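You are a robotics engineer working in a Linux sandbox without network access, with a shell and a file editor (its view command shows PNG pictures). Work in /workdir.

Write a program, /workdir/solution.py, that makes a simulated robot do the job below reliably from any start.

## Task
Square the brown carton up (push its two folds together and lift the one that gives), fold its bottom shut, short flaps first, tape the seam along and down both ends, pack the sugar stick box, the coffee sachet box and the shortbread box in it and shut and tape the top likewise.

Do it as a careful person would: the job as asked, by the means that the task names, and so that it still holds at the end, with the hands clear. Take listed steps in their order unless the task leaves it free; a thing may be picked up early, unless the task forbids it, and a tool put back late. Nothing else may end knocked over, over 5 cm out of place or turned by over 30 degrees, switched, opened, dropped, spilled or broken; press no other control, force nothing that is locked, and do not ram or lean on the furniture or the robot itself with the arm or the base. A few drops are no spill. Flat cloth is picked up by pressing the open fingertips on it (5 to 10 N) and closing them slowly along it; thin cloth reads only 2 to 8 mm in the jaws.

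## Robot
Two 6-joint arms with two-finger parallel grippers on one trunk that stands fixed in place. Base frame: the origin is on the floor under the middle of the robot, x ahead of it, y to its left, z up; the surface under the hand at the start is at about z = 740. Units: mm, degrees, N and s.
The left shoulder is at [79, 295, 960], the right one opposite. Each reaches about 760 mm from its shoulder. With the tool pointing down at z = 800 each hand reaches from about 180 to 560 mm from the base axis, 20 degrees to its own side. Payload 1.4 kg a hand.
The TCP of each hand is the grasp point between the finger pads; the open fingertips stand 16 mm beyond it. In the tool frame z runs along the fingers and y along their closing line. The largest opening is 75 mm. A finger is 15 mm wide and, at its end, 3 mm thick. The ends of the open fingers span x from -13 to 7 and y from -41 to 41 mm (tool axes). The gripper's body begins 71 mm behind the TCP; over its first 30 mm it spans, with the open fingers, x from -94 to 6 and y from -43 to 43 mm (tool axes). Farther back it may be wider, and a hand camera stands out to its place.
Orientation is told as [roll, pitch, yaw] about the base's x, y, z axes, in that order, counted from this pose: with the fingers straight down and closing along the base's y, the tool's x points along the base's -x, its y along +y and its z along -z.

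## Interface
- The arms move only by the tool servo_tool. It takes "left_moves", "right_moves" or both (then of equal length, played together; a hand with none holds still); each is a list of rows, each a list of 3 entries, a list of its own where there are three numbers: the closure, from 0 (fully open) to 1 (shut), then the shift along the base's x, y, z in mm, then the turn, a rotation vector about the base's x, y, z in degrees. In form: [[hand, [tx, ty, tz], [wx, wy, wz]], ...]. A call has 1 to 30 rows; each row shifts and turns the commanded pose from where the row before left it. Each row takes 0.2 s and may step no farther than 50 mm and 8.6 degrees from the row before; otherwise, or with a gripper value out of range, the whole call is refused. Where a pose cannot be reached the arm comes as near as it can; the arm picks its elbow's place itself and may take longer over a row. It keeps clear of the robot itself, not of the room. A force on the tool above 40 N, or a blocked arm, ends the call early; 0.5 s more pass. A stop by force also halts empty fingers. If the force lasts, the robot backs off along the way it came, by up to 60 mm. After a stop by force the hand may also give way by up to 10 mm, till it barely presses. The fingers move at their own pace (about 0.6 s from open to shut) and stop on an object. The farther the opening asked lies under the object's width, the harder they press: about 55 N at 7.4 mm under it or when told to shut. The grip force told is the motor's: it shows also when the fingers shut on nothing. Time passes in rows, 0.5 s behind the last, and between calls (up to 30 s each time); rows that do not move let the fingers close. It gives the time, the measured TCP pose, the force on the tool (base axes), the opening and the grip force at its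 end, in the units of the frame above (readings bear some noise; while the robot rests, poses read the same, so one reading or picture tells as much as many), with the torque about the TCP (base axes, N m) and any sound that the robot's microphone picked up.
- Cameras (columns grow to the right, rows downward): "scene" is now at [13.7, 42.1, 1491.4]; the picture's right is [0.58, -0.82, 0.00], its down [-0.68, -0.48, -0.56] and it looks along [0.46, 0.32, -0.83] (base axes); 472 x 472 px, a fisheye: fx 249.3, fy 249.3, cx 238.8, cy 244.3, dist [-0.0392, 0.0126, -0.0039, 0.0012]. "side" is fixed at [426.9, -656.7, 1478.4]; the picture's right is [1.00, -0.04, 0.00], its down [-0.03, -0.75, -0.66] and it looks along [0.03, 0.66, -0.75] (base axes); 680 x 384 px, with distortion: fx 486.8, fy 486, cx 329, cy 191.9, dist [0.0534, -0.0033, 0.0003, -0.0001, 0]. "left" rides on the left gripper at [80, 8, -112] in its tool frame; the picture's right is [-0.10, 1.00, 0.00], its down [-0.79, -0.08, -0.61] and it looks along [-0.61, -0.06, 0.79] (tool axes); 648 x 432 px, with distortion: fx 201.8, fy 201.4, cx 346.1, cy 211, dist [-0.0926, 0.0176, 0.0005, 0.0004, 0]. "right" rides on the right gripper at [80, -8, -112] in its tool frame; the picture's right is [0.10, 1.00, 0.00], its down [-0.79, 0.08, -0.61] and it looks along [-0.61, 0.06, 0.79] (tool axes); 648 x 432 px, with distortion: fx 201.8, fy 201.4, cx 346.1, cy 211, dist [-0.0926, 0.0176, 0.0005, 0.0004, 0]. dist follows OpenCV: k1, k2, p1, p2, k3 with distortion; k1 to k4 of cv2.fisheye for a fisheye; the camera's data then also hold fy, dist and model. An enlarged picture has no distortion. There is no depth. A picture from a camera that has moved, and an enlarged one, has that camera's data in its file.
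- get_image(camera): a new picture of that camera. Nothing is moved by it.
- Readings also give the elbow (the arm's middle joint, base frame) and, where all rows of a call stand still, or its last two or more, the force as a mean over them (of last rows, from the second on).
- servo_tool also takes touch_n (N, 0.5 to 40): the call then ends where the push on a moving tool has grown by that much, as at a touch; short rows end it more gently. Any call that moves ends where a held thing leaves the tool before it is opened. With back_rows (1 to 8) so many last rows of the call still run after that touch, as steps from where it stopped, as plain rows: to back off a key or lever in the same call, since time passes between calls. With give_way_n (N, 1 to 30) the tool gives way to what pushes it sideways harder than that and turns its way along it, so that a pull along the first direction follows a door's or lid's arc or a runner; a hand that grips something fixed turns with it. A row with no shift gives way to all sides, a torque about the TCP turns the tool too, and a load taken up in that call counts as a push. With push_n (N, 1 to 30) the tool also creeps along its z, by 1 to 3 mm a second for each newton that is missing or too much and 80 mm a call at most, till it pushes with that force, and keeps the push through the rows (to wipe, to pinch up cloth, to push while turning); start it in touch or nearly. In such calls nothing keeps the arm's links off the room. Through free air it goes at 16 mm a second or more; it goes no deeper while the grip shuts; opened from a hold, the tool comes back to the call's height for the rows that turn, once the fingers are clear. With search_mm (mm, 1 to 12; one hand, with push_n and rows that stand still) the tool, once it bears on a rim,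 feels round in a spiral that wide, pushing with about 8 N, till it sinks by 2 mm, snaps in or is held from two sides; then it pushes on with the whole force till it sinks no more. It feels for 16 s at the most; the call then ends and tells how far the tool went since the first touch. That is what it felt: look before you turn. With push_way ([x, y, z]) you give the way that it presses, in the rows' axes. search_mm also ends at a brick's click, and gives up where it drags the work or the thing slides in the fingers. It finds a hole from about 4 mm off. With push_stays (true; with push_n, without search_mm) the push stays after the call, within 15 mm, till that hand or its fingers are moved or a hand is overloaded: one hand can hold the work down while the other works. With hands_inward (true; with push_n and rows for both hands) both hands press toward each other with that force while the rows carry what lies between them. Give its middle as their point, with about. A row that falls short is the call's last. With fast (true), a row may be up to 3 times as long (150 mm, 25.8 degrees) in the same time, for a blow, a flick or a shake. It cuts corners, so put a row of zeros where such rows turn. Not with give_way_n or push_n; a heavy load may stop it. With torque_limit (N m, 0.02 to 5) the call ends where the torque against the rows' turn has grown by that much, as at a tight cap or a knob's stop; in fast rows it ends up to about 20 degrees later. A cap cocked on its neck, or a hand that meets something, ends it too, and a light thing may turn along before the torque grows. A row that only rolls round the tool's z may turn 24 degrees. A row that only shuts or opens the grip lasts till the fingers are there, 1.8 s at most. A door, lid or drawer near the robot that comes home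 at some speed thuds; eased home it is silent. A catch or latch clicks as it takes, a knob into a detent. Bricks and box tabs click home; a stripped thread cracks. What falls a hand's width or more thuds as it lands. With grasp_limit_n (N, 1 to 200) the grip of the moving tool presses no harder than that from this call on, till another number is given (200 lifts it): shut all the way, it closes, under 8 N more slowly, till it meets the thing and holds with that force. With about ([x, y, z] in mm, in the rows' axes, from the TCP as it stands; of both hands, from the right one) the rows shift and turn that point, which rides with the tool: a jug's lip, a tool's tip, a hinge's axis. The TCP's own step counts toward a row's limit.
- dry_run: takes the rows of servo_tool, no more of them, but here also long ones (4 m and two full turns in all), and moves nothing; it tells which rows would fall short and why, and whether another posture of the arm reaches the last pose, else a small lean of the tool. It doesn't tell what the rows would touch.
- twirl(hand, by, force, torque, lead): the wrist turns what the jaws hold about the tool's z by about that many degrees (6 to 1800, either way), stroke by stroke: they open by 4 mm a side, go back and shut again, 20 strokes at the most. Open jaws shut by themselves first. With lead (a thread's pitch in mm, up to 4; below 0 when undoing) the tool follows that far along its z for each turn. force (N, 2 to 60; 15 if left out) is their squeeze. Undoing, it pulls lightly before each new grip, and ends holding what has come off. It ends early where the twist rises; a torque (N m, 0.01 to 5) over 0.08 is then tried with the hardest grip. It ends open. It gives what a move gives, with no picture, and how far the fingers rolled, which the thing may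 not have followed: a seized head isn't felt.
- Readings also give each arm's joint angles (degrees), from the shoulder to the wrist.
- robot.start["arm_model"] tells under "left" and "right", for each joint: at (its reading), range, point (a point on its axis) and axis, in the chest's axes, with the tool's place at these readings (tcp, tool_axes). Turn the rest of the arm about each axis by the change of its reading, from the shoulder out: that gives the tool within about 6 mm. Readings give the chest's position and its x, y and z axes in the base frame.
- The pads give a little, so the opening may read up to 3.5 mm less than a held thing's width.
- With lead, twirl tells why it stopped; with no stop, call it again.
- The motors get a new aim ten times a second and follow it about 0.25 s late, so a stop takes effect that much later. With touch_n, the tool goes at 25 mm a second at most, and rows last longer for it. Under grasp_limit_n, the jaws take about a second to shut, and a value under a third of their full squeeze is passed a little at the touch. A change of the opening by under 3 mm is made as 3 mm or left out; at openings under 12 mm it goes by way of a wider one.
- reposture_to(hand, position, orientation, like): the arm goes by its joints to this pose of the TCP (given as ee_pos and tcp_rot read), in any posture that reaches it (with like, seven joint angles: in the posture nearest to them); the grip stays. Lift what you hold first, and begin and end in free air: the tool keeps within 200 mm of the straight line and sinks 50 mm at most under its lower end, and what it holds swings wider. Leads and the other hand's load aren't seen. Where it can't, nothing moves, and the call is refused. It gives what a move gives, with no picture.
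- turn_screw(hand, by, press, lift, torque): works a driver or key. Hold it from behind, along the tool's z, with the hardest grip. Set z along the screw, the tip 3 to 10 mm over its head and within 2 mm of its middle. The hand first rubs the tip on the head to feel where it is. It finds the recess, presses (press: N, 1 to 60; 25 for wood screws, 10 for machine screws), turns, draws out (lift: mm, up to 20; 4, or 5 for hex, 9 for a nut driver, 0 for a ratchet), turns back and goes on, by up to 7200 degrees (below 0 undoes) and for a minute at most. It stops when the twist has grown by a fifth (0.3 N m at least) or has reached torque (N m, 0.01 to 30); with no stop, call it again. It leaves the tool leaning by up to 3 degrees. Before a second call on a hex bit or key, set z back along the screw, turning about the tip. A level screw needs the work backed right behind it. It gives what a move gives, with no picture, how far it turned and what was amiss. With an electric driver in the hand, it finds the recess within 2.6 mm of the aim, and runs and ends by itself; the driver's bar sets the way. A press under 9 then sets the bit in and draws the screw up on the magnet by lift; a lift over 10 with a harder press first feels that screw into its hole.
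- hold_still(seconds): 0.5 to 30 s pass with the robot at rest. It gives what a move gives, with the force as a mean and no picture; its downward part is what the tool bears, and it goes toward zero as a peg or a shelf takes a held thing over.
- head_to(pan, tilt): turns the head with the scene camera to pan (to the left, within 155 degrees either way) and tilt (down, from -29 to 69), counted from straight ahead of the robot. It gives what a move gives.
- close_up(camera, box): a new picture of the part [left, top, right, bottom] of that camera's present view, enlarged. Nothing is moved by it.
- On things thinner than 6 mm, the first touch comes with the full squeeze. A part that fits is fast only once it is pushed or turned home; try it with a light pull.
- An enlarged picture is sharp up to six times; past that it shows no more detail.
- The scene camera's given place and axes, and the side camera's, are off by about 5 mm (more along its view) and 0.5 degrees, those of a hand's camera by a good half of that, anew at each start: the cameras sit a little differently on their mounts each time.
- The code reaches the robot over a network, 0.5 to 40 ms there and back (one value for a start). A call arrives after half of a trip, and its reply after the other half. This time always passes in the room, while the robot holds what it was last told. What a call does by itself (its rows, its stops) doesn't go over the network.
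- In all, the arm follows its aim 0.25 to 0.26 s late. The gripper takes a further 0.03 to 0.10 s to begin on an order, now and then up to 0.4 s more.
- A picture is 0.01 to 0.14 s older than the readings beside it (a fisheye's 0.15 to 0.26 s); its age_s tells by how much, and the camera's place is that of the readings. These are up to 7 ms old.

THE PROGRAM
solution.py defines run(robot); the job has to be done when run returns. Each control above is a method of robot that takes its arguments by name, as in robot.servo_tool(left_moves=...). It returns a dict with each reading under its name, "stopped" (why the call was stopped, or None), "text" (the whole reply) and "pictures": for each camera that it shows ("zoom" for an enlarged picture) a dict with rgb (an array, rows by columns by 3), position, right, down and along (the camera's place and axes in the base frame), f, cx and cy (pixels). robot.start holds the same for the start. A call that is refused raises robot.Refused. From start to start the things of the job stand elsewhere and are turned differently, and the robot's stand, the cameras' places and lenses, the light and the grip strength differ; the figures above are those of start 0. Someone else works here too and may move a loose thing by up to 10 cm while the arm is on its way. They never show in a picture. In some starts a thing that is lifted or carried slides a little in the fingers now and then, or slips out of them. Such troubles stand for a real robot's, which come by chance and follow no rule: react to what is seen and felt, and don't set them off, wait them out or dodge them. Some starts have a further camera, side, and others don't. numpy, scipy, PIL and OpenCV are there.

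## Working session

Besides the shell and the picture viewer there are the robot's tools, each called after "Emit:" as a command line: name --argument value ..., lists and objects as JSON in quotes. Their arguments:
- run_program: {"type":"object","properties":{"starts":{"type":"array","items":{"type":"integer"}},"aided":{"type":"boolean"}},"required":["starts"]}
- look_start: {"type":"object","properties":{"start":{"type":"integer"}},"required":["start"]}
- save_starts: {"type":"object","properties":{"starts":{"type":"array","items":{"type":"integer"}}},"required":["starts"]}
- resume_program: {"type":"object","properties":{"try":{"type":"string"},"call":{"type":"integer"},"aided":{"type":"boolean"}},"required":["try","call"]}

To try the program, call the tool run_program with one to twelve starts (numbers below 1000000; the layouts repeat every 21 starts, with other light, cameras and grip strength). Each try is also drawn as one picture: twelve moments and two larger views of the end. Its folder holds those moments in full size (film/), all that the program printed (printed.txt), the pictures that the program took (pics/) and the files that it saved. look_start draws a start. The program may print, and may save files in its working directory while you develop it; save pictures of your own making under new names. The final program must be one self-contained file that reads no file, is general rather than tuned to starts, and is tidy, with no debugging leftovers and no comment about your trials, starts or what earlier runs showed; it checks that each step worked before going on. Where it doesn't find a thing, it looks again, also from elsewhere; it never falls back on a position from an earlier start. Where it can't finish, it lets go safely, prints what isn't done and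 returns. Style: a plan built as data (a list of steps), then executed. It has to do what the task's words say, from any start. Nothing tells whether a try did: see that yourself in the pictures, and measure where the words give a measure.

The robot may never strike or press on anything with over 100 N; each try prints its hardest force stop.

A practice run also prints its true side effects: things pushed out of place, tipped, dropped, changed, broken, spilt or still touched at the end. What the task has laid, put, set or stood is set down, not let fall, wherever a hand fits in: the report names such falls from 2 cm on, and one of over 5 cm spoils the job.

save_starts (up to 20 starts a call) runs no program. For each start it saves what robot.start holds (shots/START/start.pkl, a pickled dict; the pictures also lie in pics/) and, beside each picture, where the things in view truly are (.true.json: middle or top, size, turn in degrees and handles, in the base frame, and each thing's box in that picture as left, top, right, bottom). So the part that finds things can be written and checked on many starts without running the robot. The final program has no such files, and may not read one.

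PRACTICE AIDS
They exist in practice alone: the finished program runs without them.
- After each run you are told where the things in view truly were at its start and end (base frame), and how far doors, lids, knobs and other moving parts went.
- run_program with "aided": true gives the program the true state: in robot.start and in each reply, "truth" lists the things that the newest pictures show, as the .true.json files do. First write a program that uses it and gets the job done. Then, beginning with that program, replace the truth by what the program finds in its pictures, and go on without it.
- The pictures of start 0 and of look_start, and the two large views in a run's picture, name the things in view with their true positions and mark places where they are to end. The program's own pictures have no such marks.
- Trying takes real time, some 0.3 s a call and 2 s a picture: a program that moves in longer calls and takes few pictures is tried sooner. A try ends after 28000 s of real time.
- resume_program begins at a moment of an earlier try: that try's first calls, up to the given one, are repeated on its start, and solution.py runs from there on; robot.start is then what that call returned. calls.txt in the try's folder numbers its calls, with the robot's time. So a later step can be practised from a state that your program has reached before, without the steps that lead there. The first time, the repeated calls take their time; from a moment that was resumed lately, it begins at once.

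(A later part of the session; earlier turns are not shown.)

Emit:
run_program --starts '[99,100,102,104,106,109,117,119,131,133,135,143]'

```text
start 99: the program ran to its end; ended at 1274 s after 623 calls; force stops 0; side effects: none; picture: runs/167_start99/film.png
truly, at the start (base frame, mm): brown carton middle [445.0, -126.0, 742.0], turned -67.0 degrees; sugar stick box middle [386.0, 101.0, 758.0], turned -63.0 degrees; brown carton inside top [404.0, -143.0, 828.0], turned -67.0 degrees; coffee sachet box middle [429.0, 273.0, 760.0], turned 167.0 degrees; shortbread box middle [604.0, 224.0, 757.0], turned 104.0 degrees; brown carton left bottom flap middle [349.0, -129.0, 749.0], turned to 0.0 degrees (shut 90.0, open 0.0); brown carton front bottom flap middle [359.0, -163.0, 742.0], turned to 0.0 degrees (shut 90.0, open 0.0); brown carton left wall middle [431.0, -93.0, 749.0], turned to 2.0 degrees (shut 90.0, open 0.0); brown carton left top flap middle [514.0, -58.0, 749.0], turned to 0.0 degrees (shut 90.0, open 0.0); brown carton back bottom flap middle [426.0, -319.0, 752.0], turned to 0.0 degrees (shut 90.0, open 0.0); brown carton front top flap middle [532.0, -89.0, 742.0], turned to 0.0 degrees (shut 90.0, open 0.0); brown carton back wall middle [512.0, -282.0, 752.0], turned to 178.0 degrees (shut 90.0, open 0.0)
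truly, at the end (base frame, mm): brown carton middle [488.0, -13.0, 792.0], turned -36.0 degrees; sugar stick box middle [504.0, -88.0, 765.0], turned -36.0 degrees; brown carton inside top [437.0, -83.0, 748.0], turned -36.0 degrees; coffee sachet box middle [458.0, -146.0, 767.0], turned 144.0 degrees; shortbread box middle [460.0, -146.0, 804.0], turned 144.0 degrees; brown carton back wall middle [390.0, -157.0, 792.0], turned to 92.2 degrees (shut 90.0, open 0.0); red tape gun middle [620.0, -589.0, 769.0], turned 1.0 degrees
truly, parts that move: brown carton left bottom flap turns from 90 (shut) to 0 (open) degrees: 0 at the start, 0 to 143.8 on the way, 89.7 at the end; brown carton front bottom flap turns from 90 (shut) to 0 (open) degrees: 0 at the start, -0.6 to 90.3 on the way, 90 at the end; brown carton left wall turns from 90 (shut) to 0 (open) degrees: 2 at the start, 2 to 135 on the way, 87.8 at the end; brown carton left top flap turns from 90 (shut) to 0 (open) degrees: 0 at the start, 0 to 145.4 on the way, 90 at the end; brown carton back bottom flap turns from 90 (shut) to 0 (open) degrees: 0 at the start, -2.8 to 90.3 on the way, 90 at the end; brown carton front top flap turns from 90 (shut) to 0 (open) degrees: 0 at the start, -2.6 to 90.3 on the way, 90.3 at the end; brown carton back wall turns from 90 (shut) to 0 (open) degrees: 178 at the start, 45 to 178 on the way, 92.2 at the end; brown carton back top flap turns from 90 (shut) to 0 (open) degrees: 0 at the start, -1 to 90.3 on the way, 90.1 at the end
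Could not pack the sugar stick box: the held thing has left the fingers.
The carton is packed and taped.

start 100: the program ran to its end; ended at 1244 s after 610 calls; force stops 0; side effects: none; picture: runs/167_start100/film.png
truly, at the start (base frame, mm): brown carton middle [457.0, -147.0, 742.0], turned -82.0 degrees; sugar stick box middle [340.0, 111.0, 758.0], turned -135.0 degrees; brown carton inside top [413.0, -153.0, 828.0], turned -82.0 degrees; coffee sachet box middle [509.0, 90.0, 760.0], turned -84.0 degrees; shortbread box middle [620.0, 212.0, 757.0], turned 19.0 degrees; brown carton front bottom flap middle [364.0, -160.0, 742.0], turned to 0.0 degrees (shut 90.0, open 0.0); brown carton left bottom flap middle [363.0, -125.0, 749.0], turned to 0.0 degrees (shut 90.0, open 0.0); brown carton back bottom flap middle [388.0, -329.0, 752.0], turned to 0.0 degrees (shut 90.0, open 0.0); brown carton left wall middle [452.0, -112.0, 749.0], turned to 2.0 degrees (shut 90.0, open 0.0); brown carton back wall middle [481.0, -315.0, 752.0], turned to 178.0 degrees (shut 90.0, open 0.0); brown carton left top flap middle [541.0, -100.0, 749.0], turned to 0.0 degrees (shut 90.0, open 0.0); brown carton front top flap middle [550.0, -134.0, 742.0], turned to 0.0 degrees (shut 90.0, open 0.0); brown carton back top flap middle [574.0, -302.0, 752.0], turned to 0.0 degrees (shut 90.0, open 0.0)
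truly, at the end (base frame, mm): brown carton middle [486.0, -19.0, 792.0], turned -37.0 degrees; sugar stick box middle [497.0, -91.0, 765.0], turned 141.0 degrees; brown carton inside top [434.0, -88.0, 748.0], turned -37.0 degrees; coffee sachet box middle [452.0, -151.0, 767.0], turned -39.0 degrees; shortbread box middle [454.0, -152.0, 804.0], turned -38.0 degrees; red tape gun middle [462.0, -604.0, 769.0], turned 6.0 degrees; brown carton back wall middle [386.0, -161.0, 792.0], turned to 92.2 degrees (shut 90.0, open 0.0); brown carton back top flap middle [412.0, -126.0, 843.0], turned to 90.1 degrees (shut 90.0, open 0.0)
truly, parts that move: brown carton front bottom flap turns from 90 (shut) to 0 (open) degrees: 0 at the start, -0.7 to 90.3 on the way, 90 at the end; brown carton left bottom flap turns from 90 (shut) to 0 (open) degrees: 0 at the start, 0 to 145.6 on the way, 89.7 at the end; brown carton back bottom flap turns from 90 (shut) to 0 (open) degrees: 0 at the start, -2.8 to 90.3 on the way, 90 at the end; brown carton left wall turns from 90 (shut) to 0 (open) degrees: 2 at the start, 2 to 135 on the way, 87.8 at the end; brown carton back wall turns from 90 (shut) to 0 (open) degrees: 178 at the start, 45 to 178 on the way, 92.2 at the end; brown carton left top flap turns from 90 (shut) to 0 (open) degrees: 0 at the start, 0 to 150.1 on the way, 91.2 at the end; brown carton front top flap turns from 90 (shut) to 0 (open) degrees: 0 at the start, -2.6 to 90.3 on the way, 90.2 at the end; brown carton back top flap turns from 90 (shut) to 0 (open) degrees: 0 at the start, -1.2 to 90.3 on the way, 90.1 at the end
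The carton is packed and taped.

start 102: the program ran to its end; ended at 1236 s after 604 calls; force stops 0; side effects: none; picture: runs/167_start102/film.png
truly, at the start (base frame, mm): brown carton middle [371.0, -83.0, 742.0], turned -90.0 degrees; sugar stick box middle [338.0, 159.0, 758.0], turned -99.0 degrees; brown carton inside top [326.0, -83.0, 828.0], turned -90.0 degrees; coffee sachet box middle [447.0, 170.0, 760.0], turned -47.0 degrees; shortbread box middle [595.0, 95.0, 757.0], turned -176.0 degrees; brown carton front bottom flap middle [277.0, -83.0, 742.0], turned to 0.0 degrees (shut 90.0, open 0.0); brown carton left bottom flap middle [281.0, -48.0, 749.0], turned to 0.0 degrees (shut 90.0, open 0.0); brown carton left wall middle [371.0, -47.0, 749.0], turned to 2.0 degrees (shut 90.0, open 0.0); brown carton back bottom flap middle [278.0, -253.0, 752.0], turned to 0.0 degrees (shut 90.0, open 0.0); brown carton back wall middle [372.0, -252.0, 752.0], turned to 178.0 degrees (shut 90.0, open 0.0); brown carton left top flap middle [461.0, -47.0, 749.0], turned to 0.0 degrees (shut 90.0, open 0.0); brown carton front top flap middle [465.0, -82.0, 742.0], turned to 0.0 degrees (shut 90.0, open 0.0); brown carton back top flap middle [465.0, -252.0, 752.0], turned to 0.0 degrees (shut 90.0, open 0.0)
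truly, at the end (base frame, mm): brown carton middle [492.0, -10.0, 792.0], turned -35.0 degrees; sugar stick box middle [512.0, -81.0, 765.0], turned -34.0 degrees; brown carton inside top [442.0, -81.0, 748.0], turned -35.0 degrees; coffee sachet box middle [466.0, -142.0, 767.0], turned -34.0 degrees; shortbread box middle [469.0, -136.0, 804.0], turned 145.0 degrees; brown carton back wall middle [395.0, -154.0, 792.0], turned to 91.1 degrees (shut 90.0, open 0.0); red tape gun middle [624.0, -533.0, 769.0], turned 4.0 degrees
truly, parts that move: brown carton front bottom flap turns from 90 (shut) to 0 (open) degrees: 0 at the start, -0.4 to 90.3 on the way, 90 at the end; brown carton left bottom flap turns from 90 (shut) to 0 (open) degrees: 0 at the start, 0 to 141.5 on the way, 89.7 at the end; brown carton left wall turns from 90 (shut) to 0 (open) degrees: 2 at the start, 2 to 135 on the way, 88.9 at the end; brown carton back bottom flap turns from 90 (shut) to 0 (open) degrees: 0 at the start, -3 to 90.3 on the way, 90 at the end; brown carton back wall turns from 90 (shut) to 0 (open) degrees: 178 at the start, 45 to 178 on the way, 91.1 at the end; brown carton left top flap turns from 90 (shut) to 0 (open) degrees: 0 at the start, 0 to 144.7 on the way, 90 at the end; brown carton front top flap turns from 90 (shut) to 0 (open) degrees: 0 at the start, -3.7 to 90.3 on the way, 90.2 at the end; brown carton back top flap turns from 90 (shut) to 0 (open) degrees: 0 at the start, -0.6 to 90.3 on the way, 90.2 at the end
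The carton is packed and taped.

start 104: the program ran to its end; ended at 1296 s after 643 calls; force stops 0; side effects: none; picture: runs/167_start104/film.png
truly, at the start (base frame, mm): brown carton middle [491.0, -117.0, 742.0], turned -60.0 degrees; sugar stick box middle [393.0, 172.0, 758.0], turned 87.0 degrees; brown carton inside top [453.0, -139.0, 828.0], turned -60.0 degrees; coffee sachet box middle [537.0, 129.0, 760.0], turned -106.0 degrees; shortbread box middle [675.0, 169.0, 757.0], turned 174.0 degrees; brown carton left bottom flap middle [396.0, -132.0, 749.0], turned to 0.0 degrees (shut 90.0, open 0.0); brown carton front bottom flap middle [410.0, -164.0, 742.0], turned to 0.0 degrees (shut 90.0, open 0.0); brown carton left wall middle [473.0, -86.0, 749.0], turned to 2.0 degrees (shut 90.0, open 0.0); brown carton left top flap middle [551.0, -41.0, 749.0], turned to 0.0 degrees (shut 90.0, open 0.0); brown carton back bottom flap middle [496.0, -311.0, 752.0], turned to 0.0 degrees (shut 90.0, open 0.0); brown carton front top flap middle [572.0, -69.0, 742.0], turned to 0.0 degrees (shut 90.0, open 0.0); brown carton right bottom flap middle [517.0, -339.0, 745.0], turned to -0.0 degrees (shut 90.0, open 0.0); brown carton back wall middle [577.0, -263.0, 752.0], turned to 178.0 degrees (shut 90.0, open 0.0)
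truly, at the end (base frame, mm): brown carton middle [492.0, -2.0, 792.0], turned -32.0 degrees; sugar stick box middle [509.0, -67.0, 765.0], turned 149.0 degrees; brown carton inside top [447.0, -76.0, 748.0], turned -32.0 degrees; coffee sachet box middle [482.0, -141.0, 767.0], turned -32.0 degrees; shortbread box middle [473.0, -132.0, 804.0], turned 149.0 degrees; red tape gun middle [539.0, -659.0, 769.0], turned -11.0 degrees; brown carton back wall middle [407.0, -153.0, 792.0], turned to 92.2 degrees (shut 90.0, open 0.0)
truly, parts that move: brown carton left bottom flap turns from 90 (shut) to 0 (open) degrees: 0 at the start, 0 to 147.2 on the way, 89.7 at the end; brown carton front bottom flap turns from 90 (shut) to 0 (open) degrees: 0 at the start, -0.7 to 90.3 on the way, 90 at the end; brown carton left wall turns from 90 (shut) to 0 (open) degrees: 2 at the start, 2 to 135 on the way, 87.8 at the end; brown carton left top flap turns from 90 (shut) to 0 (open) degrees: 0 at the start, 0 to 147.9 on the way, 90 at the end; brown carton back bottom flap turns from 90 (shut) to 0 (open) degrees: 0 at the start, -2.7 to 90.3 on the way, 90 at the end; brown carton front top flap turns from 90 (shut) to 0 (open) degrees: 0 at the start, -3.4 to 90.3 on the way, 90.2 at the end; brown carton right bottom flap turns from 90 (shut) to 0 (open) degrees: -0 at the start, -0 to 91.4 on the way, 89.7 at the end; brown carton back wall turns from 90 (shut) to 0 (open) degrees: 178 at the start, 45 to 178 on the way, 92.2 at the end
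The carton is packed and taped.

start 106: the program did not end by itself; ended at 146 s after 103 calls; force stops 0; side effects: none; picture: runs/167_start106/film.png
truly, at the start (base frame, mm): brown carton middle [471.0, -60.0, 742.0], turned -88.0 degrees; sugar stick box middle [330.0, 179.0, 758.0], turned 31.0 degrees; brown carton inside top [427.0, -62.0, 828.0], turned -88.0 degrees; coffee sachet box middle [462.0, 197.0, 760.0], turned -97.0 degrees; shortbread box middle [582.0, 190.0, 757.0], turned 12.0 degrees; brown carton front bottom flap middle [377.0, -64.0, 742.0], turned to 0.0 degrees (shut 90.0, open 0.0); brown carton left bottom flap middle [380.0, -29.0, 749.0], turned to 0.0 degrees (shut 90.0, open 0.0); brown carton back bottom flap middle [384.0, -234.0, 752.0], turned to 0.0 degrees (shut 90.0, open 0.0); brown carton right bottom flap middle [390.0, -269.0, 745.0], turned to -0.0 degrees (shut 90.0, open 0.0); brown carton left wall middle [470.0, -25.0, 749.0], turned to 2.0 degrees (shut 90.0, open 0.0); brown carton back wall middle [478.0, -230.0, 752.0], turned to 178.0 degrees (shut 90.0, open 0.0); brown carton right wall middle [480.0, -265.0, 745.0], turned to 2.0 degrees (shut 90.0, open 0.0); brown carton left top flap middle [559.0, -21.0, 749.0], turned to 0.0 degrees (shut 90.0, open 0.0); brown carton front top flap middle [565.0, -56.0, 742.0], turned to 0.0 degrees (shut 90.0, open 0.0); brown carton back top flap middle [572.0, -226.0, 752.0], turned to 0.0 degrees (shut 90.0, open 0.0); brown carton right top flap middle [570.0, -261.0, 745.0], turned to -0.0 degrees (shut 90.0, open 0.0)
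truly, at the end (base frame, mm): brown carton middle [471.0, -60.0, 742.0], turned -88.0 degrees; sugar stick box middle [330.0, 179.0, 758.0], turned 31.0 degrees; brown carton inside top [427.0, -62.0, 828.0], turned -88.0 degrees; coffee sachet box middle [462.0, 197.0, 760.0], turned -97.0 degrees; shortbread box middle [582.0, 190.0, 757.0], turned 12.0 degrees; brown carton right bottom flap middle [390.0, -269.0, 745.0], turned to -0.0 degrees (shut 90.0, open 0.0); brown carton back bottom flap middle [384.0, -234.0, 752.0], turned to 0.0 degrees (shut 90.0, open 0.0); brown carton right wall middle [480.0, -265.0, 745.0], turned to 2.0 degrees (shut 90.0, open 0.0); red tape gun middle [602.0, -469.0, 769.0], turned 18.0 degrees; brown carton back wall middle [478.0, -230.0, 752.0], turned to 178.0 degrees (shut 90.0, open 0.0)
truly, parts that move: brown carton front bottom flap turns from 90 (shut) to 0 (open) degrees: 0 at the start, 0 to 0 on the way, 0 at the end; brown carton left bottom flap turns from 90 (shut) to 0 (open) degrees: 0 at the start, 0 to 0 on the way, 0 at the end; brown carton back bottom flap turns from 90 (shut) to 0 (open) degrees: 0 at the start, 0 to 0 on the way, 0 at the end; brown carton right bottom flap turns from 90 (shut) to 0 (open) degrees: -0 at the start, -0 to -0 on the way, -0 at the end; brown carton left wall turns from 90 (shut) to 0 (open) degrees: 2 at the start, 2 to 2 on the way, 2 at the end; brown carton back wall turns from 90 (shut) to 0 (open) degrees: 178 at the start, 178 to 178 on the way, 178 at the end; brown carton right wall turns from 90 (shut) to 0 (open) degrees: 2 at the start, 2 to 2 on the way, 2 at the end; brown carton left top flap turns from 90 (shut) to 0 (open) degrees: 0 at the start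, 0 to 0 on the way, 0 at the end

start 109: the program ran to its end; ended at 1274 s after 616 calls; force stops 0; side effects: none; picture: runs/167_start109/film.png
truly, at the start (base frame, mm): brown carton middle [493.0, -203.0, 742.0], turned -102.0 degrees; sugar stick box middle [353.0, 84.0, 758.0], turned -157.0 degrees; brown carton inside top [449.0, -193.0, 828.0], turned -102.0 degrees; coffee sachet box middle [551.0, 236.0, 760.0], turned 145.0 degrees; shortbread box middle [474.0, 51.0, 757.0], turned -87.0 degrees; brown carton front bottom flap middle [401.0, -183.0, 742.0], turned to 0.0 degrees (shut 90.0, open 0.0); brown carton left bottom flap middle [412.0, -149.0, 749.0], turned to 0.0 degrees (shut 90.0, open 0.0); brown carton back bottom flap middle [365.0, -349.0, 752.0], turned to 0.0 degrees (shut 90.0, open 0.0); brown carton left wall middle [500.0, -169.0, 749.0], turned to 2.0 degrees (shut 90.0, open 0.0); brown carton right bottom flap middle [361.0, -384.0, 745.0], turned to -0.0 degrees (shut 90.0, open 0.0); brown carton back wall middle [457.0, -369.0, 752.0], turned to 178.0 degrees (shut 90.0, open 0.0); brown carton right wall middle [449.0, -403.0, 745.0], turned to 2.0 degrees (shut 90.0, open 0.0); brown carton left top flap middle [588.0, -188.0, 749.0], turned to 0.0 degrees (shut 90.0, open 0.0); brown carton front top flap middle [585.0, -223.0, 742.0], turned to 0.0 degrees (shut 90.0, open 0.0); brown carton back top flap middle [548.0, -389.0, 752.0], turned to 0.0 degrees (shut 90.0, open 0.0); brown carton right top flap middle [537.0, -422.0, 745.0], turned to -0.0 degrees (shut 90.0, open 0.0)
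truly, at the end (base frame, mm): brown carton middle [489.0, -13.0, 792.0], turned -35.0 degrees; sugar stick box middle [510.0, -83.0, 765.0], turned 146.0 degrees; brown carton inside top [438.0, -83.0, 748.0], turned -35.0 degrees; coffee sachet box middle [464.0, -147.0, 767.0], turned 145.0 degrees; shortbread box middle [463.0, -143.0, 804.0], turned -35.0 degrees; red tape gun middle [553.0, -649.0, 769.0], turned 9.0 degrees; brown carton back wall middle [392.0, -157.0, 792.0], turned to 91.6 degrees (shut 90.0, open 0.0)
truly, parts that move: brown carton front bottom flap turns from 90 (shut) to 0 (open) degrees: 0 at the start, -0.7 to 90.3 on the way, 90 at the end; brown carton left bottom flap turns from 90 (shut) to 0 (open) degrees: 0 at the start, 0 to 141.5 on the way, 89.7 at the end; brown carton back bottom flap turns from 90 (shut) to 0 (open) degrees: 0 at the start, -2.7 to 90.3 on the way, 90 at the end; brown carton left wall turns from 90 (shut) to 0 (open) degrees: 2 at the start, 2 to 135 on the way, 88.4 at the end; brown carton right bottom flap turns from 90 (shut) to 0 (open) degrees: -0 at the start, -0 to 97.2 on the way, 89.7 at the end; brown carton back wall turns from 90 (shut) to 0 (open) degrees: 178 at the start, 45 to 178 on the way, 91.6 at the end; brown carton right wall turns from 90 (shut) to 0 (open) degrees: 2 at the start, 2 to 135 on the way, 88.4 at the end; brown carton left top flap turns from 90 (shut) to 0 (open) degrees: 0 at the start, 0 to 147 on the way, 90 at the end
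The carton is packed and taped.

start 117: the program ran to its end; ended at 726 s after 366 calls; force stops 0; side effects: none; picture: runs/167_start117/film.png
truly, at the start (base frame, mm): brown carton middle [495.0, -15.0, 742.0], turned -90.0 degrees; sugar stick box middle [373.0, 221.0, 758.0], turned -7.0 degrees; brown carton inside top [450.0, -15.0, 828.0], turned -90.0 degrees; coffee sachet box middle [495.0, 245.0, 760.0], turned -90.0 degrees; shortbread box middle [629.0, 278.0, 757.0], turned 153.0 degrees; brown carton back bottom flap middle [401.0, -185.0, 752.0], turned to 0.0 degrees (shut 90.0, open 0.0); brown carton front bottom flap middle [401.0, -15.0, 742.0], turned to 0.0 degrees (shut 90.0, open 0.0); brown carton left bottom flap middle [405.0, 20.0, 749.0], turned to 0.0 degrees (shut 90.0, open 0.0); brown carton back wall middle [495.0, -185.0, 752.0], turned to 178.0 degrees (shut 90.0, open 0.0); brown carton left wall middle [495.0, 20.0, 749.0], turned to 2.0 degrees (shut 90.0, open 0.0); brown carton back top flap middle [589.0, -185.0, 752.0], turned to 0.0 degrees (shut 90.0, open 0.0); brown carton front top flap middle [589.0, -15.0, 742.0], turned to 0.0 degrees (shut 90.0, open 0.0); brown carton left top flap middle [585.0, 20.0, 749.0], turned to 0.0 degrees (shut 90.0, open 0.0)
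truly, at the end (base frame, mm): brown carton middle [387.0, -157.0, 876.0], turned -34.0 degrees; sugar stick box middle [373.0, 221.0, 758.0], turned -7.0 degrees; brown carton inside top [435.0, -84.0, 921.0], turned -34.0 degrees; coffee sachet box middle [495.0, 245.0, 760.0], turned -90.0 degrees; shortbread box middle [590.0, 321.0, 757.0], turned 136.0 degrees; brown carton front bottom flap middle [411.0, -121.0, 927.0], turned to 90.2 degrees (shut 90.0, open 0.0); brown carton front top flap middle [388.0, -156.0, 783.0], turned to 1.5 degrees (shut 90.0, open 0.0)
truly, parts that move: brown carton back bottom flap turns from 90 (shut) to 0 (open) degrees: 0 at the start, -3.1 to 90.3 on the way, 90.2 at the end; brown carton front bottom flap turns from 90 (shut) to 0 (open) degrees: 0 at the start, -0.4 to 90.3 on the way, 90.2 at the end; brown carton left bottom flap turns from 90 (shut) to 0 (open) degrees: 0 at the start, 0 to 144.2 on the way, 90 at the end; brown carton back wall turns from 90 (shut) to 0 (open) degrees: 178 at the start, 45 to 178 on the way, 92.3 at the end; brown carton left wall turns from 90 (shut) to 0 (open) degrees: 2 at the start, 2 to 135 on the way, 87.7 at the end; brown carton back top flap turns from 90 (shut) to 0 (open) degrees: 0 at the start, -1.2 to 0.5 on the way, -0.5 at the end; brown carton front top flap turns from 90 (shut) to 0 (open) degrees: 0 at the start, 0 to 3.9 on the way, 1.5 at the end; brown carton left top flap turns from 90 (shut) to 0 (open) degrees: 0 at the start, 0 to 0 on the way, -0 at the end
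Could not lay the tape gun beside the bottom: the held thing has left the fingers.
Could not lay the tape gun beside the bottom: the right hand cannot reach [ 845. -258.  878.].
Could not lay the tape gun beside the bottom: the right hand cannot reach [ 845. -258.  878.].
Could not lay the tape gun beside the bottom: the right hand cannot reach [ 845. -258.  878.].
Could not lay the tape gun beside the bottom: the right hand cannot reach [ 845. -258.  878.].
Not done: lay the tape gun beside the bottom, see that the bottom is taped, tip the carton over, stand the carton top up, pack the sugar stick box, pack the coffee sachet box, pack the shortbread box, lay the tape gun ready, fold the left top flap, fold the right top flap, fold the long top flaps, hold the top shut, take the tape gun to the top, tape the top, lay the tape gun beside the top, see that the top is taped, put the tape gun back.

start 119: the program ran to its end; ended at 1318 s after 626 calls; force stops 0; side effects: none; picture: runs/167_start119/film.png
truly, at the start (base frame, mm): brown carton middle [502.0, -170.0, 742.0], turned -94.0 degrees; sugar stick box middle [718.0, -134.0, 758.0], turned -38.0 degrees; brown carton inside top [458.0, -166.0, 828.0], turned -94.0 degrees; coffee sachet box middle [550.0, 93.0, 760.0], turned -94.0 degrees; shortbread box middle [672.0, 132.0, 757.0], turned 129.0 degrees; brown carton front bottom flap middle [408.0, -162.0, 742.0], turned to 0.0 degrees (shut 90.0, open 0.0); brown carton left bottom flap middle [415.0, -128.0, 749.0], turned to 0.0 degrees (shut 90.0, open 0.0); brown carton back bottom flap middle [395.0, -332.0, 752.0], turned to 0.0 degrees (shut 90.0, open 0.0); brown carton right bottom flap middle [397.0, -367.0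, 745.0], turned to -0.0 degrees (shut 90.0, open 0.0); brown carton left wall middle [505.0, -135.0, 749.0], turned to 2.0 degrees (shut 90.0, open 0.0); brown carton back wall middle [489.0, -339.0, 752.0], turned to 178.0 degrees (shut 90.0, open 0.0); brown carton right wall middle [486.0, -374.0, 745.0], turned to 2.0 degrees (shut 90.0, open 0.0); brown carton left top flap middle [594.0, -142.0, 749.0], turned to 0.0 degrees (shut 90.0, open 0.0); brown carton front top flap middle [596.0, -177.0, 742.0], turned to 0.0 degrees (shut 90.0, open 0.0); brown carton back top flap middle [582.0, -346.0, 752.0], turned to 0.0 degrees (shut 90.0, open 0.0); brown carton right top flap middle [576.0, -381.0, 745.0], turned to -0.0 degrees (shut 90.0, open 0.0)
truly, at the end (base frame, mm): brown carton middle [491.0, -17.0, 792.0], turned -34.0 degrees; sugar stick box middle [509.0, -88.0, 765.0], turned -35.0 degrees; brown carton inside top [442.0, -89.0, 748.0], turned -34.0 degrees; coffee sachet box middle [467.0, -154.0, 767.0], turned -37.0 degrees; shortbread box middle [466.0, -145.0, 804.0], turned 145.0 degrees; brown carton back wall middle [393.0, -161.0, 792.0], turned to 90.2 degrees (shut 90.0, open 0.0); brown carton back top flap middle [418.0, -125.0, 843.0], turned to 90.2 degrees (shut 90.0, open 0.0)
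truly, parts that move: brown carton front bottom flap turns from 90 (shut) to 0 (open) degrees: 0 at the start, -1 to 90.3 on the way, 90 at the end; brown carton left bottom flap turns from 90 (shut) to 0 (open) degrees: 0 at the start, 0 to 141.6 on the way, 89.7 at the end; brown carton back bottom flap turns from 90 (shut) to 0 (open) degrees: 0 at the start, -2.7 to 90.3 on the way, 90 at the end; brown carton right bottom flap turns from 90 (shut) to 0 (open) degrees: -0 at the start, -0.2 to 91.1 on the way, 89.7 at the end; brown carton left wall turns from 90 (shut) to 0 (open) degrees: 2 at the start, 2 to 135 on the way, 89.8 at the end; brown carton back wall turns from 90 (shut) to 0 (open) degrees: 178 at the start, 45 to 178 on the way, 90.2 at the end; brown carton right wall turns from 90 (shut) to 0 (open) degrees: 2 at the start, 2 to 135 on the way, 89.8 at the end; brown carton left top flap turns from 90 (shut) to 0 (open) degrees: 0 at the start, -4.6 to 145.5 on the way, 90 at the end
The carton is packed and taped.

start 131: the program ran to its end; ended at 1344 s after 658 calls; force stops 0; side effects: none; picture: runs/167_start131/film.png
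truly, at the start (base frame, mm): brown carton middle [473.0, -170.0, 742.0], turned -81.0 degrees; sugar stick box middle [483.0, 202.0, 758.0], turned -169.0 degrees; brown carton inside top [429.0, -177.0, 828.0], turned -81.0 degrees; coffee sachet box middle [754.0, 114.0, 760.0], turned 80.0 degrees; shortbread box middle [615.0, 42.0, 757.0], turned 88.0 degrees; brown carton front bottom flap middle [381.0, -184.0, 742.0], turned to 0.0 degrees (shut 90.0, open 0.0); brown carton left bottom flap middle [379.0, -149.0, 749.0], turned to 0.0 degrees (shut 90.0, open 0.0); brown carton back bottom flap middle [406.0, -352.0, 752.0], turned to 0.0 degrees (shut 90.0, open 0.0); brown carton left wall middle [468.0, -136.0, 749.0], turned to 2.0 degrees (shut 90.0, open 0.0); brown carton back wall middle [499.0, -338.0, 752.0], turned to 178.0 degrees (shut 90.0, open 0.0); brown carton left top flap middle [557.0, -122.0, 749.0], turned to 0.0 degrees (shut 90.0, open 0.0); brown carton front top flap middle [566.0, -157.0, 742.0], turned to 0.0 degrees (shut 90.0, open 0.0); brown carton back top flap middle [591.0, -325.0, 752.0], turned to 0.0 degrees (shut 90.0, open 0.0)
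truly, at the end (base frame, mm): brown carton middle [495.0, -9.0, 792.0], turned -36.0 degrees; sugar stick box middle [508.0, -77.0, 765.0], turned 144.0 degrees; brown carton inside top [444.0, -80.0, 748.0], turned -36.0 degrees; coffee sachet box middle [473.0, -143.0, 767.0], turned 144.0 degrees; shortbread box middle [468.0, -136.0, 804.0], turned 144.0 degrees; brown carton back wall middle [398.0, -154.0, 792.0], turned to 92.1 degrees (shut 90.0, open 0.0); red tape gun middle [637.0, -604.0, 769.0], turned 8.0 degrees; brown carton back top flap middle [423.0, -119.0, 843.0], turned to 90.1 degrees (shut 90.0, open 0.0)
truly, parts that move: brown carton front bottom flap turns from 90 (shut) to 0 (open) degrees: 0 at the start, 0 to 90.3 on the way, 90 at the end; brown carton left bottom flap turns from 90 (shut) to 0 (open) degrees: 0 at the start, 0 to 142.9 on the way, 89.7 at the end; brown carton back bottom flap turns from 90 (shut) to 0 (open) degrees: 0 at the start, -3.7 to 90.3 on the way, 90 at the end; brown carton left wall turns from 90 (shut) to 0 (open) degrees: 2 at the start, 2 to 135 on the way, 87.9 at the end; brown carton back wall turns from 90 (shut) to 0 (open) degrees: 178 at the start, 45 to 178 on the way, 92.1 at the end; brown carton left top flap turns from 90 (shut) to 0 (open) degrees: 0 at the start, 0 to 143.6 on the way, 90 at the end; brown carton front top flap turns from 90 (shut) to 0 (open) degrees: 0 at the start, -3.9 to 90.3 on the way, 90.2 at the end; brown carton back top flap turns from 90 (shut) to 0 (open) degrees: 0 at the start, -1 to 90.3 on the way, 90.1 at the end
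The carton is packed and taped.

start 133: the program ran to its end; ended at 1227 s after 605 calls; force stops 0; side effects: none; picture: runs/167_start133/film.png
truly, at the start (base frame, mm): brown carton middle [467.0, -54.0, 742.0], turned -89.0 degrees; sugar stick box middle [324.0, 317.0, 758.0], turned -13.0 degrees; brown carton inside top [422.0, -55.0, 828.0], turned -89.0 degrees; coffee sachet box middle [484.0, 146.0, 760.0], turned -59.0 degrees; shortbread box middle [641.0, 289.0, 757.0], turned -82.0 degrees; brown carton left bottom flap middle [376.0, -20.0, 749.0], turned to 0.0 degrees (shut 90.0, open 0.0); brown carton front bottom flap middle [373.0, -56.0, 742.0], turned to 0.0 degrees (shut 90.0, open 0.0); brown carton left wall middle [466.0, -19.0, 749.0], turned to 2.0 degrees (shut 90.0, open 0.0); brown carton back bottom flap middle [376.0, -225.0, 752.0], turned to 0.0 degrees (shut 90.0, open 0.0); brown carton back wall middle [470.0, -224.0, 752.0], turned to 178.0 degrees (shut 90.0, open 0.0); brown carton left top flap middle [556.0, -17.0, 749.0], turned to 0.0 degrees (shut 90.0, open 0.0); brown carton front top flap middle [561.0, -52.0, 742.0], turned to 0.0 degrees (shut 90.0, open 0.0); brown carton back top flap middle [564.0, -222.0, 752.0], turned to 0.0 degrees (shut 90.0, open 0.0)
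truly, at the end (base frame, mm): brown carton middle [494.0, -9.0, 792.0], turned -36.0 degrees; sugar stick box middle [507.0, -78.0, 765.0], turned -36.0 degrees; brown carton inside top [443.0, -79.0, 748.0], turned -36.0 degrees; coffee sachet box middle [464.0, -143.0, 767.0], turned -37.0 degrees; shortbread box middle [467.0, -139.0, 804.0], turned -37.0 degrees; red tape gun middle [574.0, -500.0, 769.0], turned -2.0 degrees; brown carton back wall middle [396.0, -152.0, 792.0], turned to 92.1 degrees (shut 90.0, open 0.0)
truly, parts that move: brown carton left bottom flap turns from 90 (shut) to 0 (open) degrees: 0 at the start, 0 to 142.6 on the way, 89.7 at the end; brown carton front bottom flap turns from 90 (shut) to 0 (open) degrees: 0 at the start, -0.2 to 90.3 on the way, 90 at the end; brown carton left wall turns from 90 (shut) to 0 (open) degrees: 2 at the start, 2 to 135 on the way, 87.9 at the end; brown carton back bottom flap turns from 90 (shut) to 0 (open) degrees: 0 at the start, -3.4 to 90.3 on the way, 90 at the end; brown carton back wall turns from 90 (shut) to 0 (open) degrees: 178 at the start, 45 to 178 on the way, 92.1 at the end; brown carton left top flap turns from 90 (shut) to 0 (open) degrees: 0 at the start, 0 to 142.8 on the way, 90 at the end; brown carton front top flap turns from 90 (shut) to 0 (open) degrees: 0 at the start, -3.2 to 90.3 on the way, 90.2 at the end; brown carton back top flap turns from 90 (shut) to 0 (open) degrees: 0 at the start, -0.8 to 90.3 on the way, 90.1 at the end
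The carton is packed and taped.

start 135: the program ran to its end; ended at 1299 s after 631 calls; force stops 0; side effects: none; picture: runs/167_start135/film.png
truly, at the start (base frame, mm): brown carton middle [349.0, -172.0, 742.0], turned -77.0 degrees; sugar stick box middle [351.0, 130.0, 758.0], turned 121.0 degrees; brown carton inside top [305.0, -182.0, 828.0], turned -77.0 degrees; coffee sachet box middle [514.0, 32.0, 760.0], turned 95.0 degrees; shortbread box middle [654.0, 10.0, 757.0], turned -157.0 degrees; brown carton back wall middle [386.0, -338.0, 752.0], turned to 178.0 degrees (shut 90.0, open 0.0); brown carton back bottom flap middle [294.0, -358.0, 752.0], turned to 0.0 degrees (shut 90.0, open 0.0); brown carton front bottom flap middle [257.0, -193.0, 742.0], turned to 0.0 degrees (shut 90.0, open 0.0); brown carton left wall middle [341.0, -138.0, 749.0], turned to 2.0 degrees (shut 90.0, open 0.0); brown carton left bottom flap middle [253.0, -158.0, 749.0], turned to 0.0 degrees (shut 90.0, open 0.0); brown carton right wall middle [394.0, -372.0, 745.0], turned to 2.0 degrees (shut 90.0, open 0.0); brown carton right bottom flap middle [306.0, -392.0, 745.0], turned to -0.0 degrees (shut 90.0, open 0.0); brown carton back top flap middle [478.0, -317.0, 752.0], turned to 0.0 degrees (shut 90.0, open 0.0); brown carton front top flap middle [440.0, -152.0, 742.0], turned to 0.0 degrees (shut 90.0, open 0.0); brown carton left top flap middle [429.0, -118.0, 749.0], turned to 0.0 degrees (shut 90.0, open 0.0); brown carton right top flap middle [481.0, -353.0, 745.0], turned to -0.0 degrees (shut 90.0, open 0.0)
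truly, at the end (base frame, mm): brown carton middle [483.0, -17.0, 792.0], turned -36.0 degrees; sugar stick box middle [499.0, -88.0, 765.0], turned 145.0 degrees; brown carton inside top [431.0, -87.0, 748.0], turned -36.0 degrees; coffee sachet box middle [457.0, -153.0, 767.0], turned 144.0 degrees; shortbread box middle [455.0, -149.0, 804.0], turned 145.0 degrees; red tape gun middle [564.0, -601.0, 769.0], turned 20.0 degrees; brown carton back wall middle [385.0, -161.0, 792.0], turned to 92.0 degrees (shut 90.0, open 0.0); brown carton back top flap middle [410.0, -126.0, 843.0], turned to 90.2 degrees (shut 90.0, open 0.0)
truly, parts that move: brown carton back wall turns from 90 (shut) to 0 (open) degrees: 178 at the start, 45 to 178 on the way, 92 at the end; brown carton back bottom flap turns from 90 (shut) to 0 (open) degrees: 0 at the start, -2.8 to 90.3 on the way, 90 at the end; brown carton front bottom flap turns from 90 (shut) to 0 (open) degrees: 0 at the start, -0.5 to 90.3 on the way, 90 at the end; brown carton left wall turns from 90 (shut) to 0 (open) degrees: 2 at the start, 2 to 135 on the way, 88 at the end; brown carton left bottom flap turns from 90 (shut) to 0 (open) degrees: 0 at the start, 0 to 142.9 on the way, 89.7 at the end; brown carton right wall turns from 90 (shut) to 0 (open) degrees: 2 at the start, 2 to 135 on the way, 88 at the end; brown carton right bottom flap turns from 90 (shut) to 0 (open) degrees: -0 at the start, -0 to 90 on the way, 89.7 at the end; brown carton back top flap turns from 90 (shut) to 0 (open) degrees: 0 at the start, -1.7 to 90.3 on the way, 90.2 at the end
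The carton is packed and taped.

start 143: the program ran to its end; ended at 1295 s after 636 calls; force stops 0; side effects: none; picture: runs/167_start143/film.png
truly, at the start (base frame, mm): brown carton middle [336.0, -73.0, 742.0], turned -89.0 degrees; sugar stick box middle [271.0, 160.0, 758.0], turned -99.0 degrees; brown carton inside top [291.0, -74.0, 828.0], turned -89.0 degrees; coffee sachet box middle [377.0, 213.0, 760.0], turned 115.0 degrees; shortbread box middle [530.0, 179.0, 757.0], turned -92.0 degrees; brown carton left wall middle [335.0, -38.0, 749.0], turned to 2.0 degrees (shut 90.0, open 0.0); brown carton front bottom flap middle [242.0, -75.0, 742.0], turned to 0.0 degrees (shut 90.0, open 0.0); brown carton left bottom flap middle [245.0, -40.0, 749.0], turned to 0.0 degrees (shut 90.0, open 0.0); brown carton back wall middle [338.0, -243.0, 752.0], turned to 178.0 degrees (shut 90.0, open 0.0); brown carton back bottom flap middle [245.0, -245.0, 752.0], turned to 0.0 degrees (shut 90.0, open 0.0); brown carton front top flap middle [429.0, -72.0, 742.0], turned to 0.0 degrees (shut 90.0, open 0.0); brown carton left top flap middle [425.0, -37.0, 749.0], turned to 0.0 degrees (shut 90.0, open 0.0); brown carton back top flap middle [432.0, -242.0, 752.0], turned to 0.0 degrees (shut 90.0, open 0.0); leaflet middle [652.0, -211.0, 873.0], turned -96.0 degrees
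truly, at the end (base frame, mm): brown carton middle [445.0, -112.0, 792.0], turned -52.0 degrees; sugar stick box middle [440.0, -186.0, 765.0], turned -52.0 degrees; brown carton inside top [376.0, -165.0, 748.0], turned -52.0 degrees; coffee sachet box middle [385.0, -233.0, 767.0], turned 128.0 degrees; shortbread box middle [387.0, -227.0, 804.0], turned -52.0 degrees; brown carton back wall middle [311.0, -222.0, 792.0], turned to 92.1 degrees (shut 90.0, open 0.0); red tape gun middle [524.0, -545.0, 769.0], turned 2.0 degrees; brown carton back top flap middle [345.0, -196.0, 843.0], turned to 90.1 degrees (shut 90.0, open 0.0); brown carton right top flap middle [425.0, -230.0, 839.0], turned to 90.0 degrees (shut 90.0, open 0.0); brown carton right wall middle [452.0, -264.0, 792.0], turned to 87.9 degrees (shut 90.0, open 0.0); brown carton back bottom flap middle [345.0, -196.0, 742.0], turned to 90.0 degrees (shut 90.0, open 0.0); brown carton front top flap middle [411.0, -138.0, 843.0], turned to 90.2 degrees (shut 90.0, open 0.0)
truly, parts that move: brown carton left wall turns from 90 (shut) to 0 (open) degrees: 2 at the start, 2 to 135 on the way, 87.9 at the end; brown carton front bottom flap turns from 90 (shut) to 0 (open) degrees: 0 at the start, -0.8 to 90.3 on the way, 90 at the end; brown carton left bottom flap turns from 90 (shut) to 0 (open) degrees: 0 at the start, 0 to 139.6 on the way, 89.7 at the end; brown carton back wall turns from 90 (shut) to 0 (open) degrees: 178 at the start, 45 to 178 on the way, 92.1 at the end; brown carton back bottom flap turns from 90 (shut) to 0 (open) degrees: 0 at the start, -3.1 to 90.3 on the way, 90 at the end; brown carton front top flap turns from 90 (shut) to 0 (open) degrees: 0 at the start,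 -2.9 to 90.3 on the way, 90.2 at the end; brown carton left top flap turns from 90 (shut) to 0 (open) degrees: 0 at the start, 0 to 142.4 on the way, 90 at the end; brown carton back top flap turns from 90 (shut) to 0 (open) degrees: 0 at the start, -1.7 to 90.3 on the way, 90.1 at the end
Could not calibrate the left hand: a thing has been moved meanwhile.
The carton is packed and taped.
```

```bash
cd /workdir; ls runs/167_start106 runs/167_start106/pics | head -30; cat runs/167_start106/printed.txt | tail -30; tail -8 runs/167_start106/calls.txt | cut -c1-300; tail -40 runs/167_start117/calls.txt | cut -c1-200
```

```text
runs/167_start106:
calls.txt
film
film.png
pics
printed.txt
solution.py

runs/167_start106/pics:
000_left.json
000_left.png
000_right.json
000_right.png
000_scene.json
000_scene.png
000_side.json
000_side.png
008_scene.json
008_scene.png
009_zoom.json
009_zoom.png
010_zoom.json
010_zoom.png
011_zoom.json
011_zoom.png
012_zoom.json
012_zoom.png
013_zoom.json
013_zoom.png
014_zoom.json
96 139.7 s get_image
97 141.7 s servo_tool
98 142.7 s hold_still
99 142.7 s get_image
100 146.1 s servo_tool
101 146.1 s close_up
102 146.3 s close_up
103 146.5 s close_up
327 660.9 s servo_tool
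328 662.6 s servo_tool
329 664.2 s servo_tool
330 666.1 s servo_tool
331 668.2 s servo_tool
332 670.0 s servo_tool
333 675.8 s servo_tool
334 676.9 s servo_tool
335 678.5 s servo_tool
336 680.1 s servo_tool
337 684.1 s servo_tool
338 684.8 s reposture_to
339 690.2 s servo_tool
340 691.0 s reposture_to
341 691.0 s close_up
342 691.2 s close_up
343 692.6 s close_up
344 696.0 s close_up
345 701.4 s servo_tool
346 703.0 s servo_tool
347 704.1 s servo_tool
348 705.3 s servo_tool
349 705.3 s close_up
350 705.6 s close_up
351 708.5 s servo_tool
352 710.0 s servo_tool
353 711.3 s servo_tool
354 712.5 s servo_tool
355 712.5 s close_up
356 712.8 s close_up
357 715.5 s servo_tool
358 717.0 s servo_tool
359 718.2 s servo_tool
360 719.4 s servo_tool
361 719.4 s close_up
362 719.6 s close_up
363 722.4 s servo_tool
364 723.9 s servo_tool
365 725.1 s servo_tool
366 726.2 s servo_tool
```

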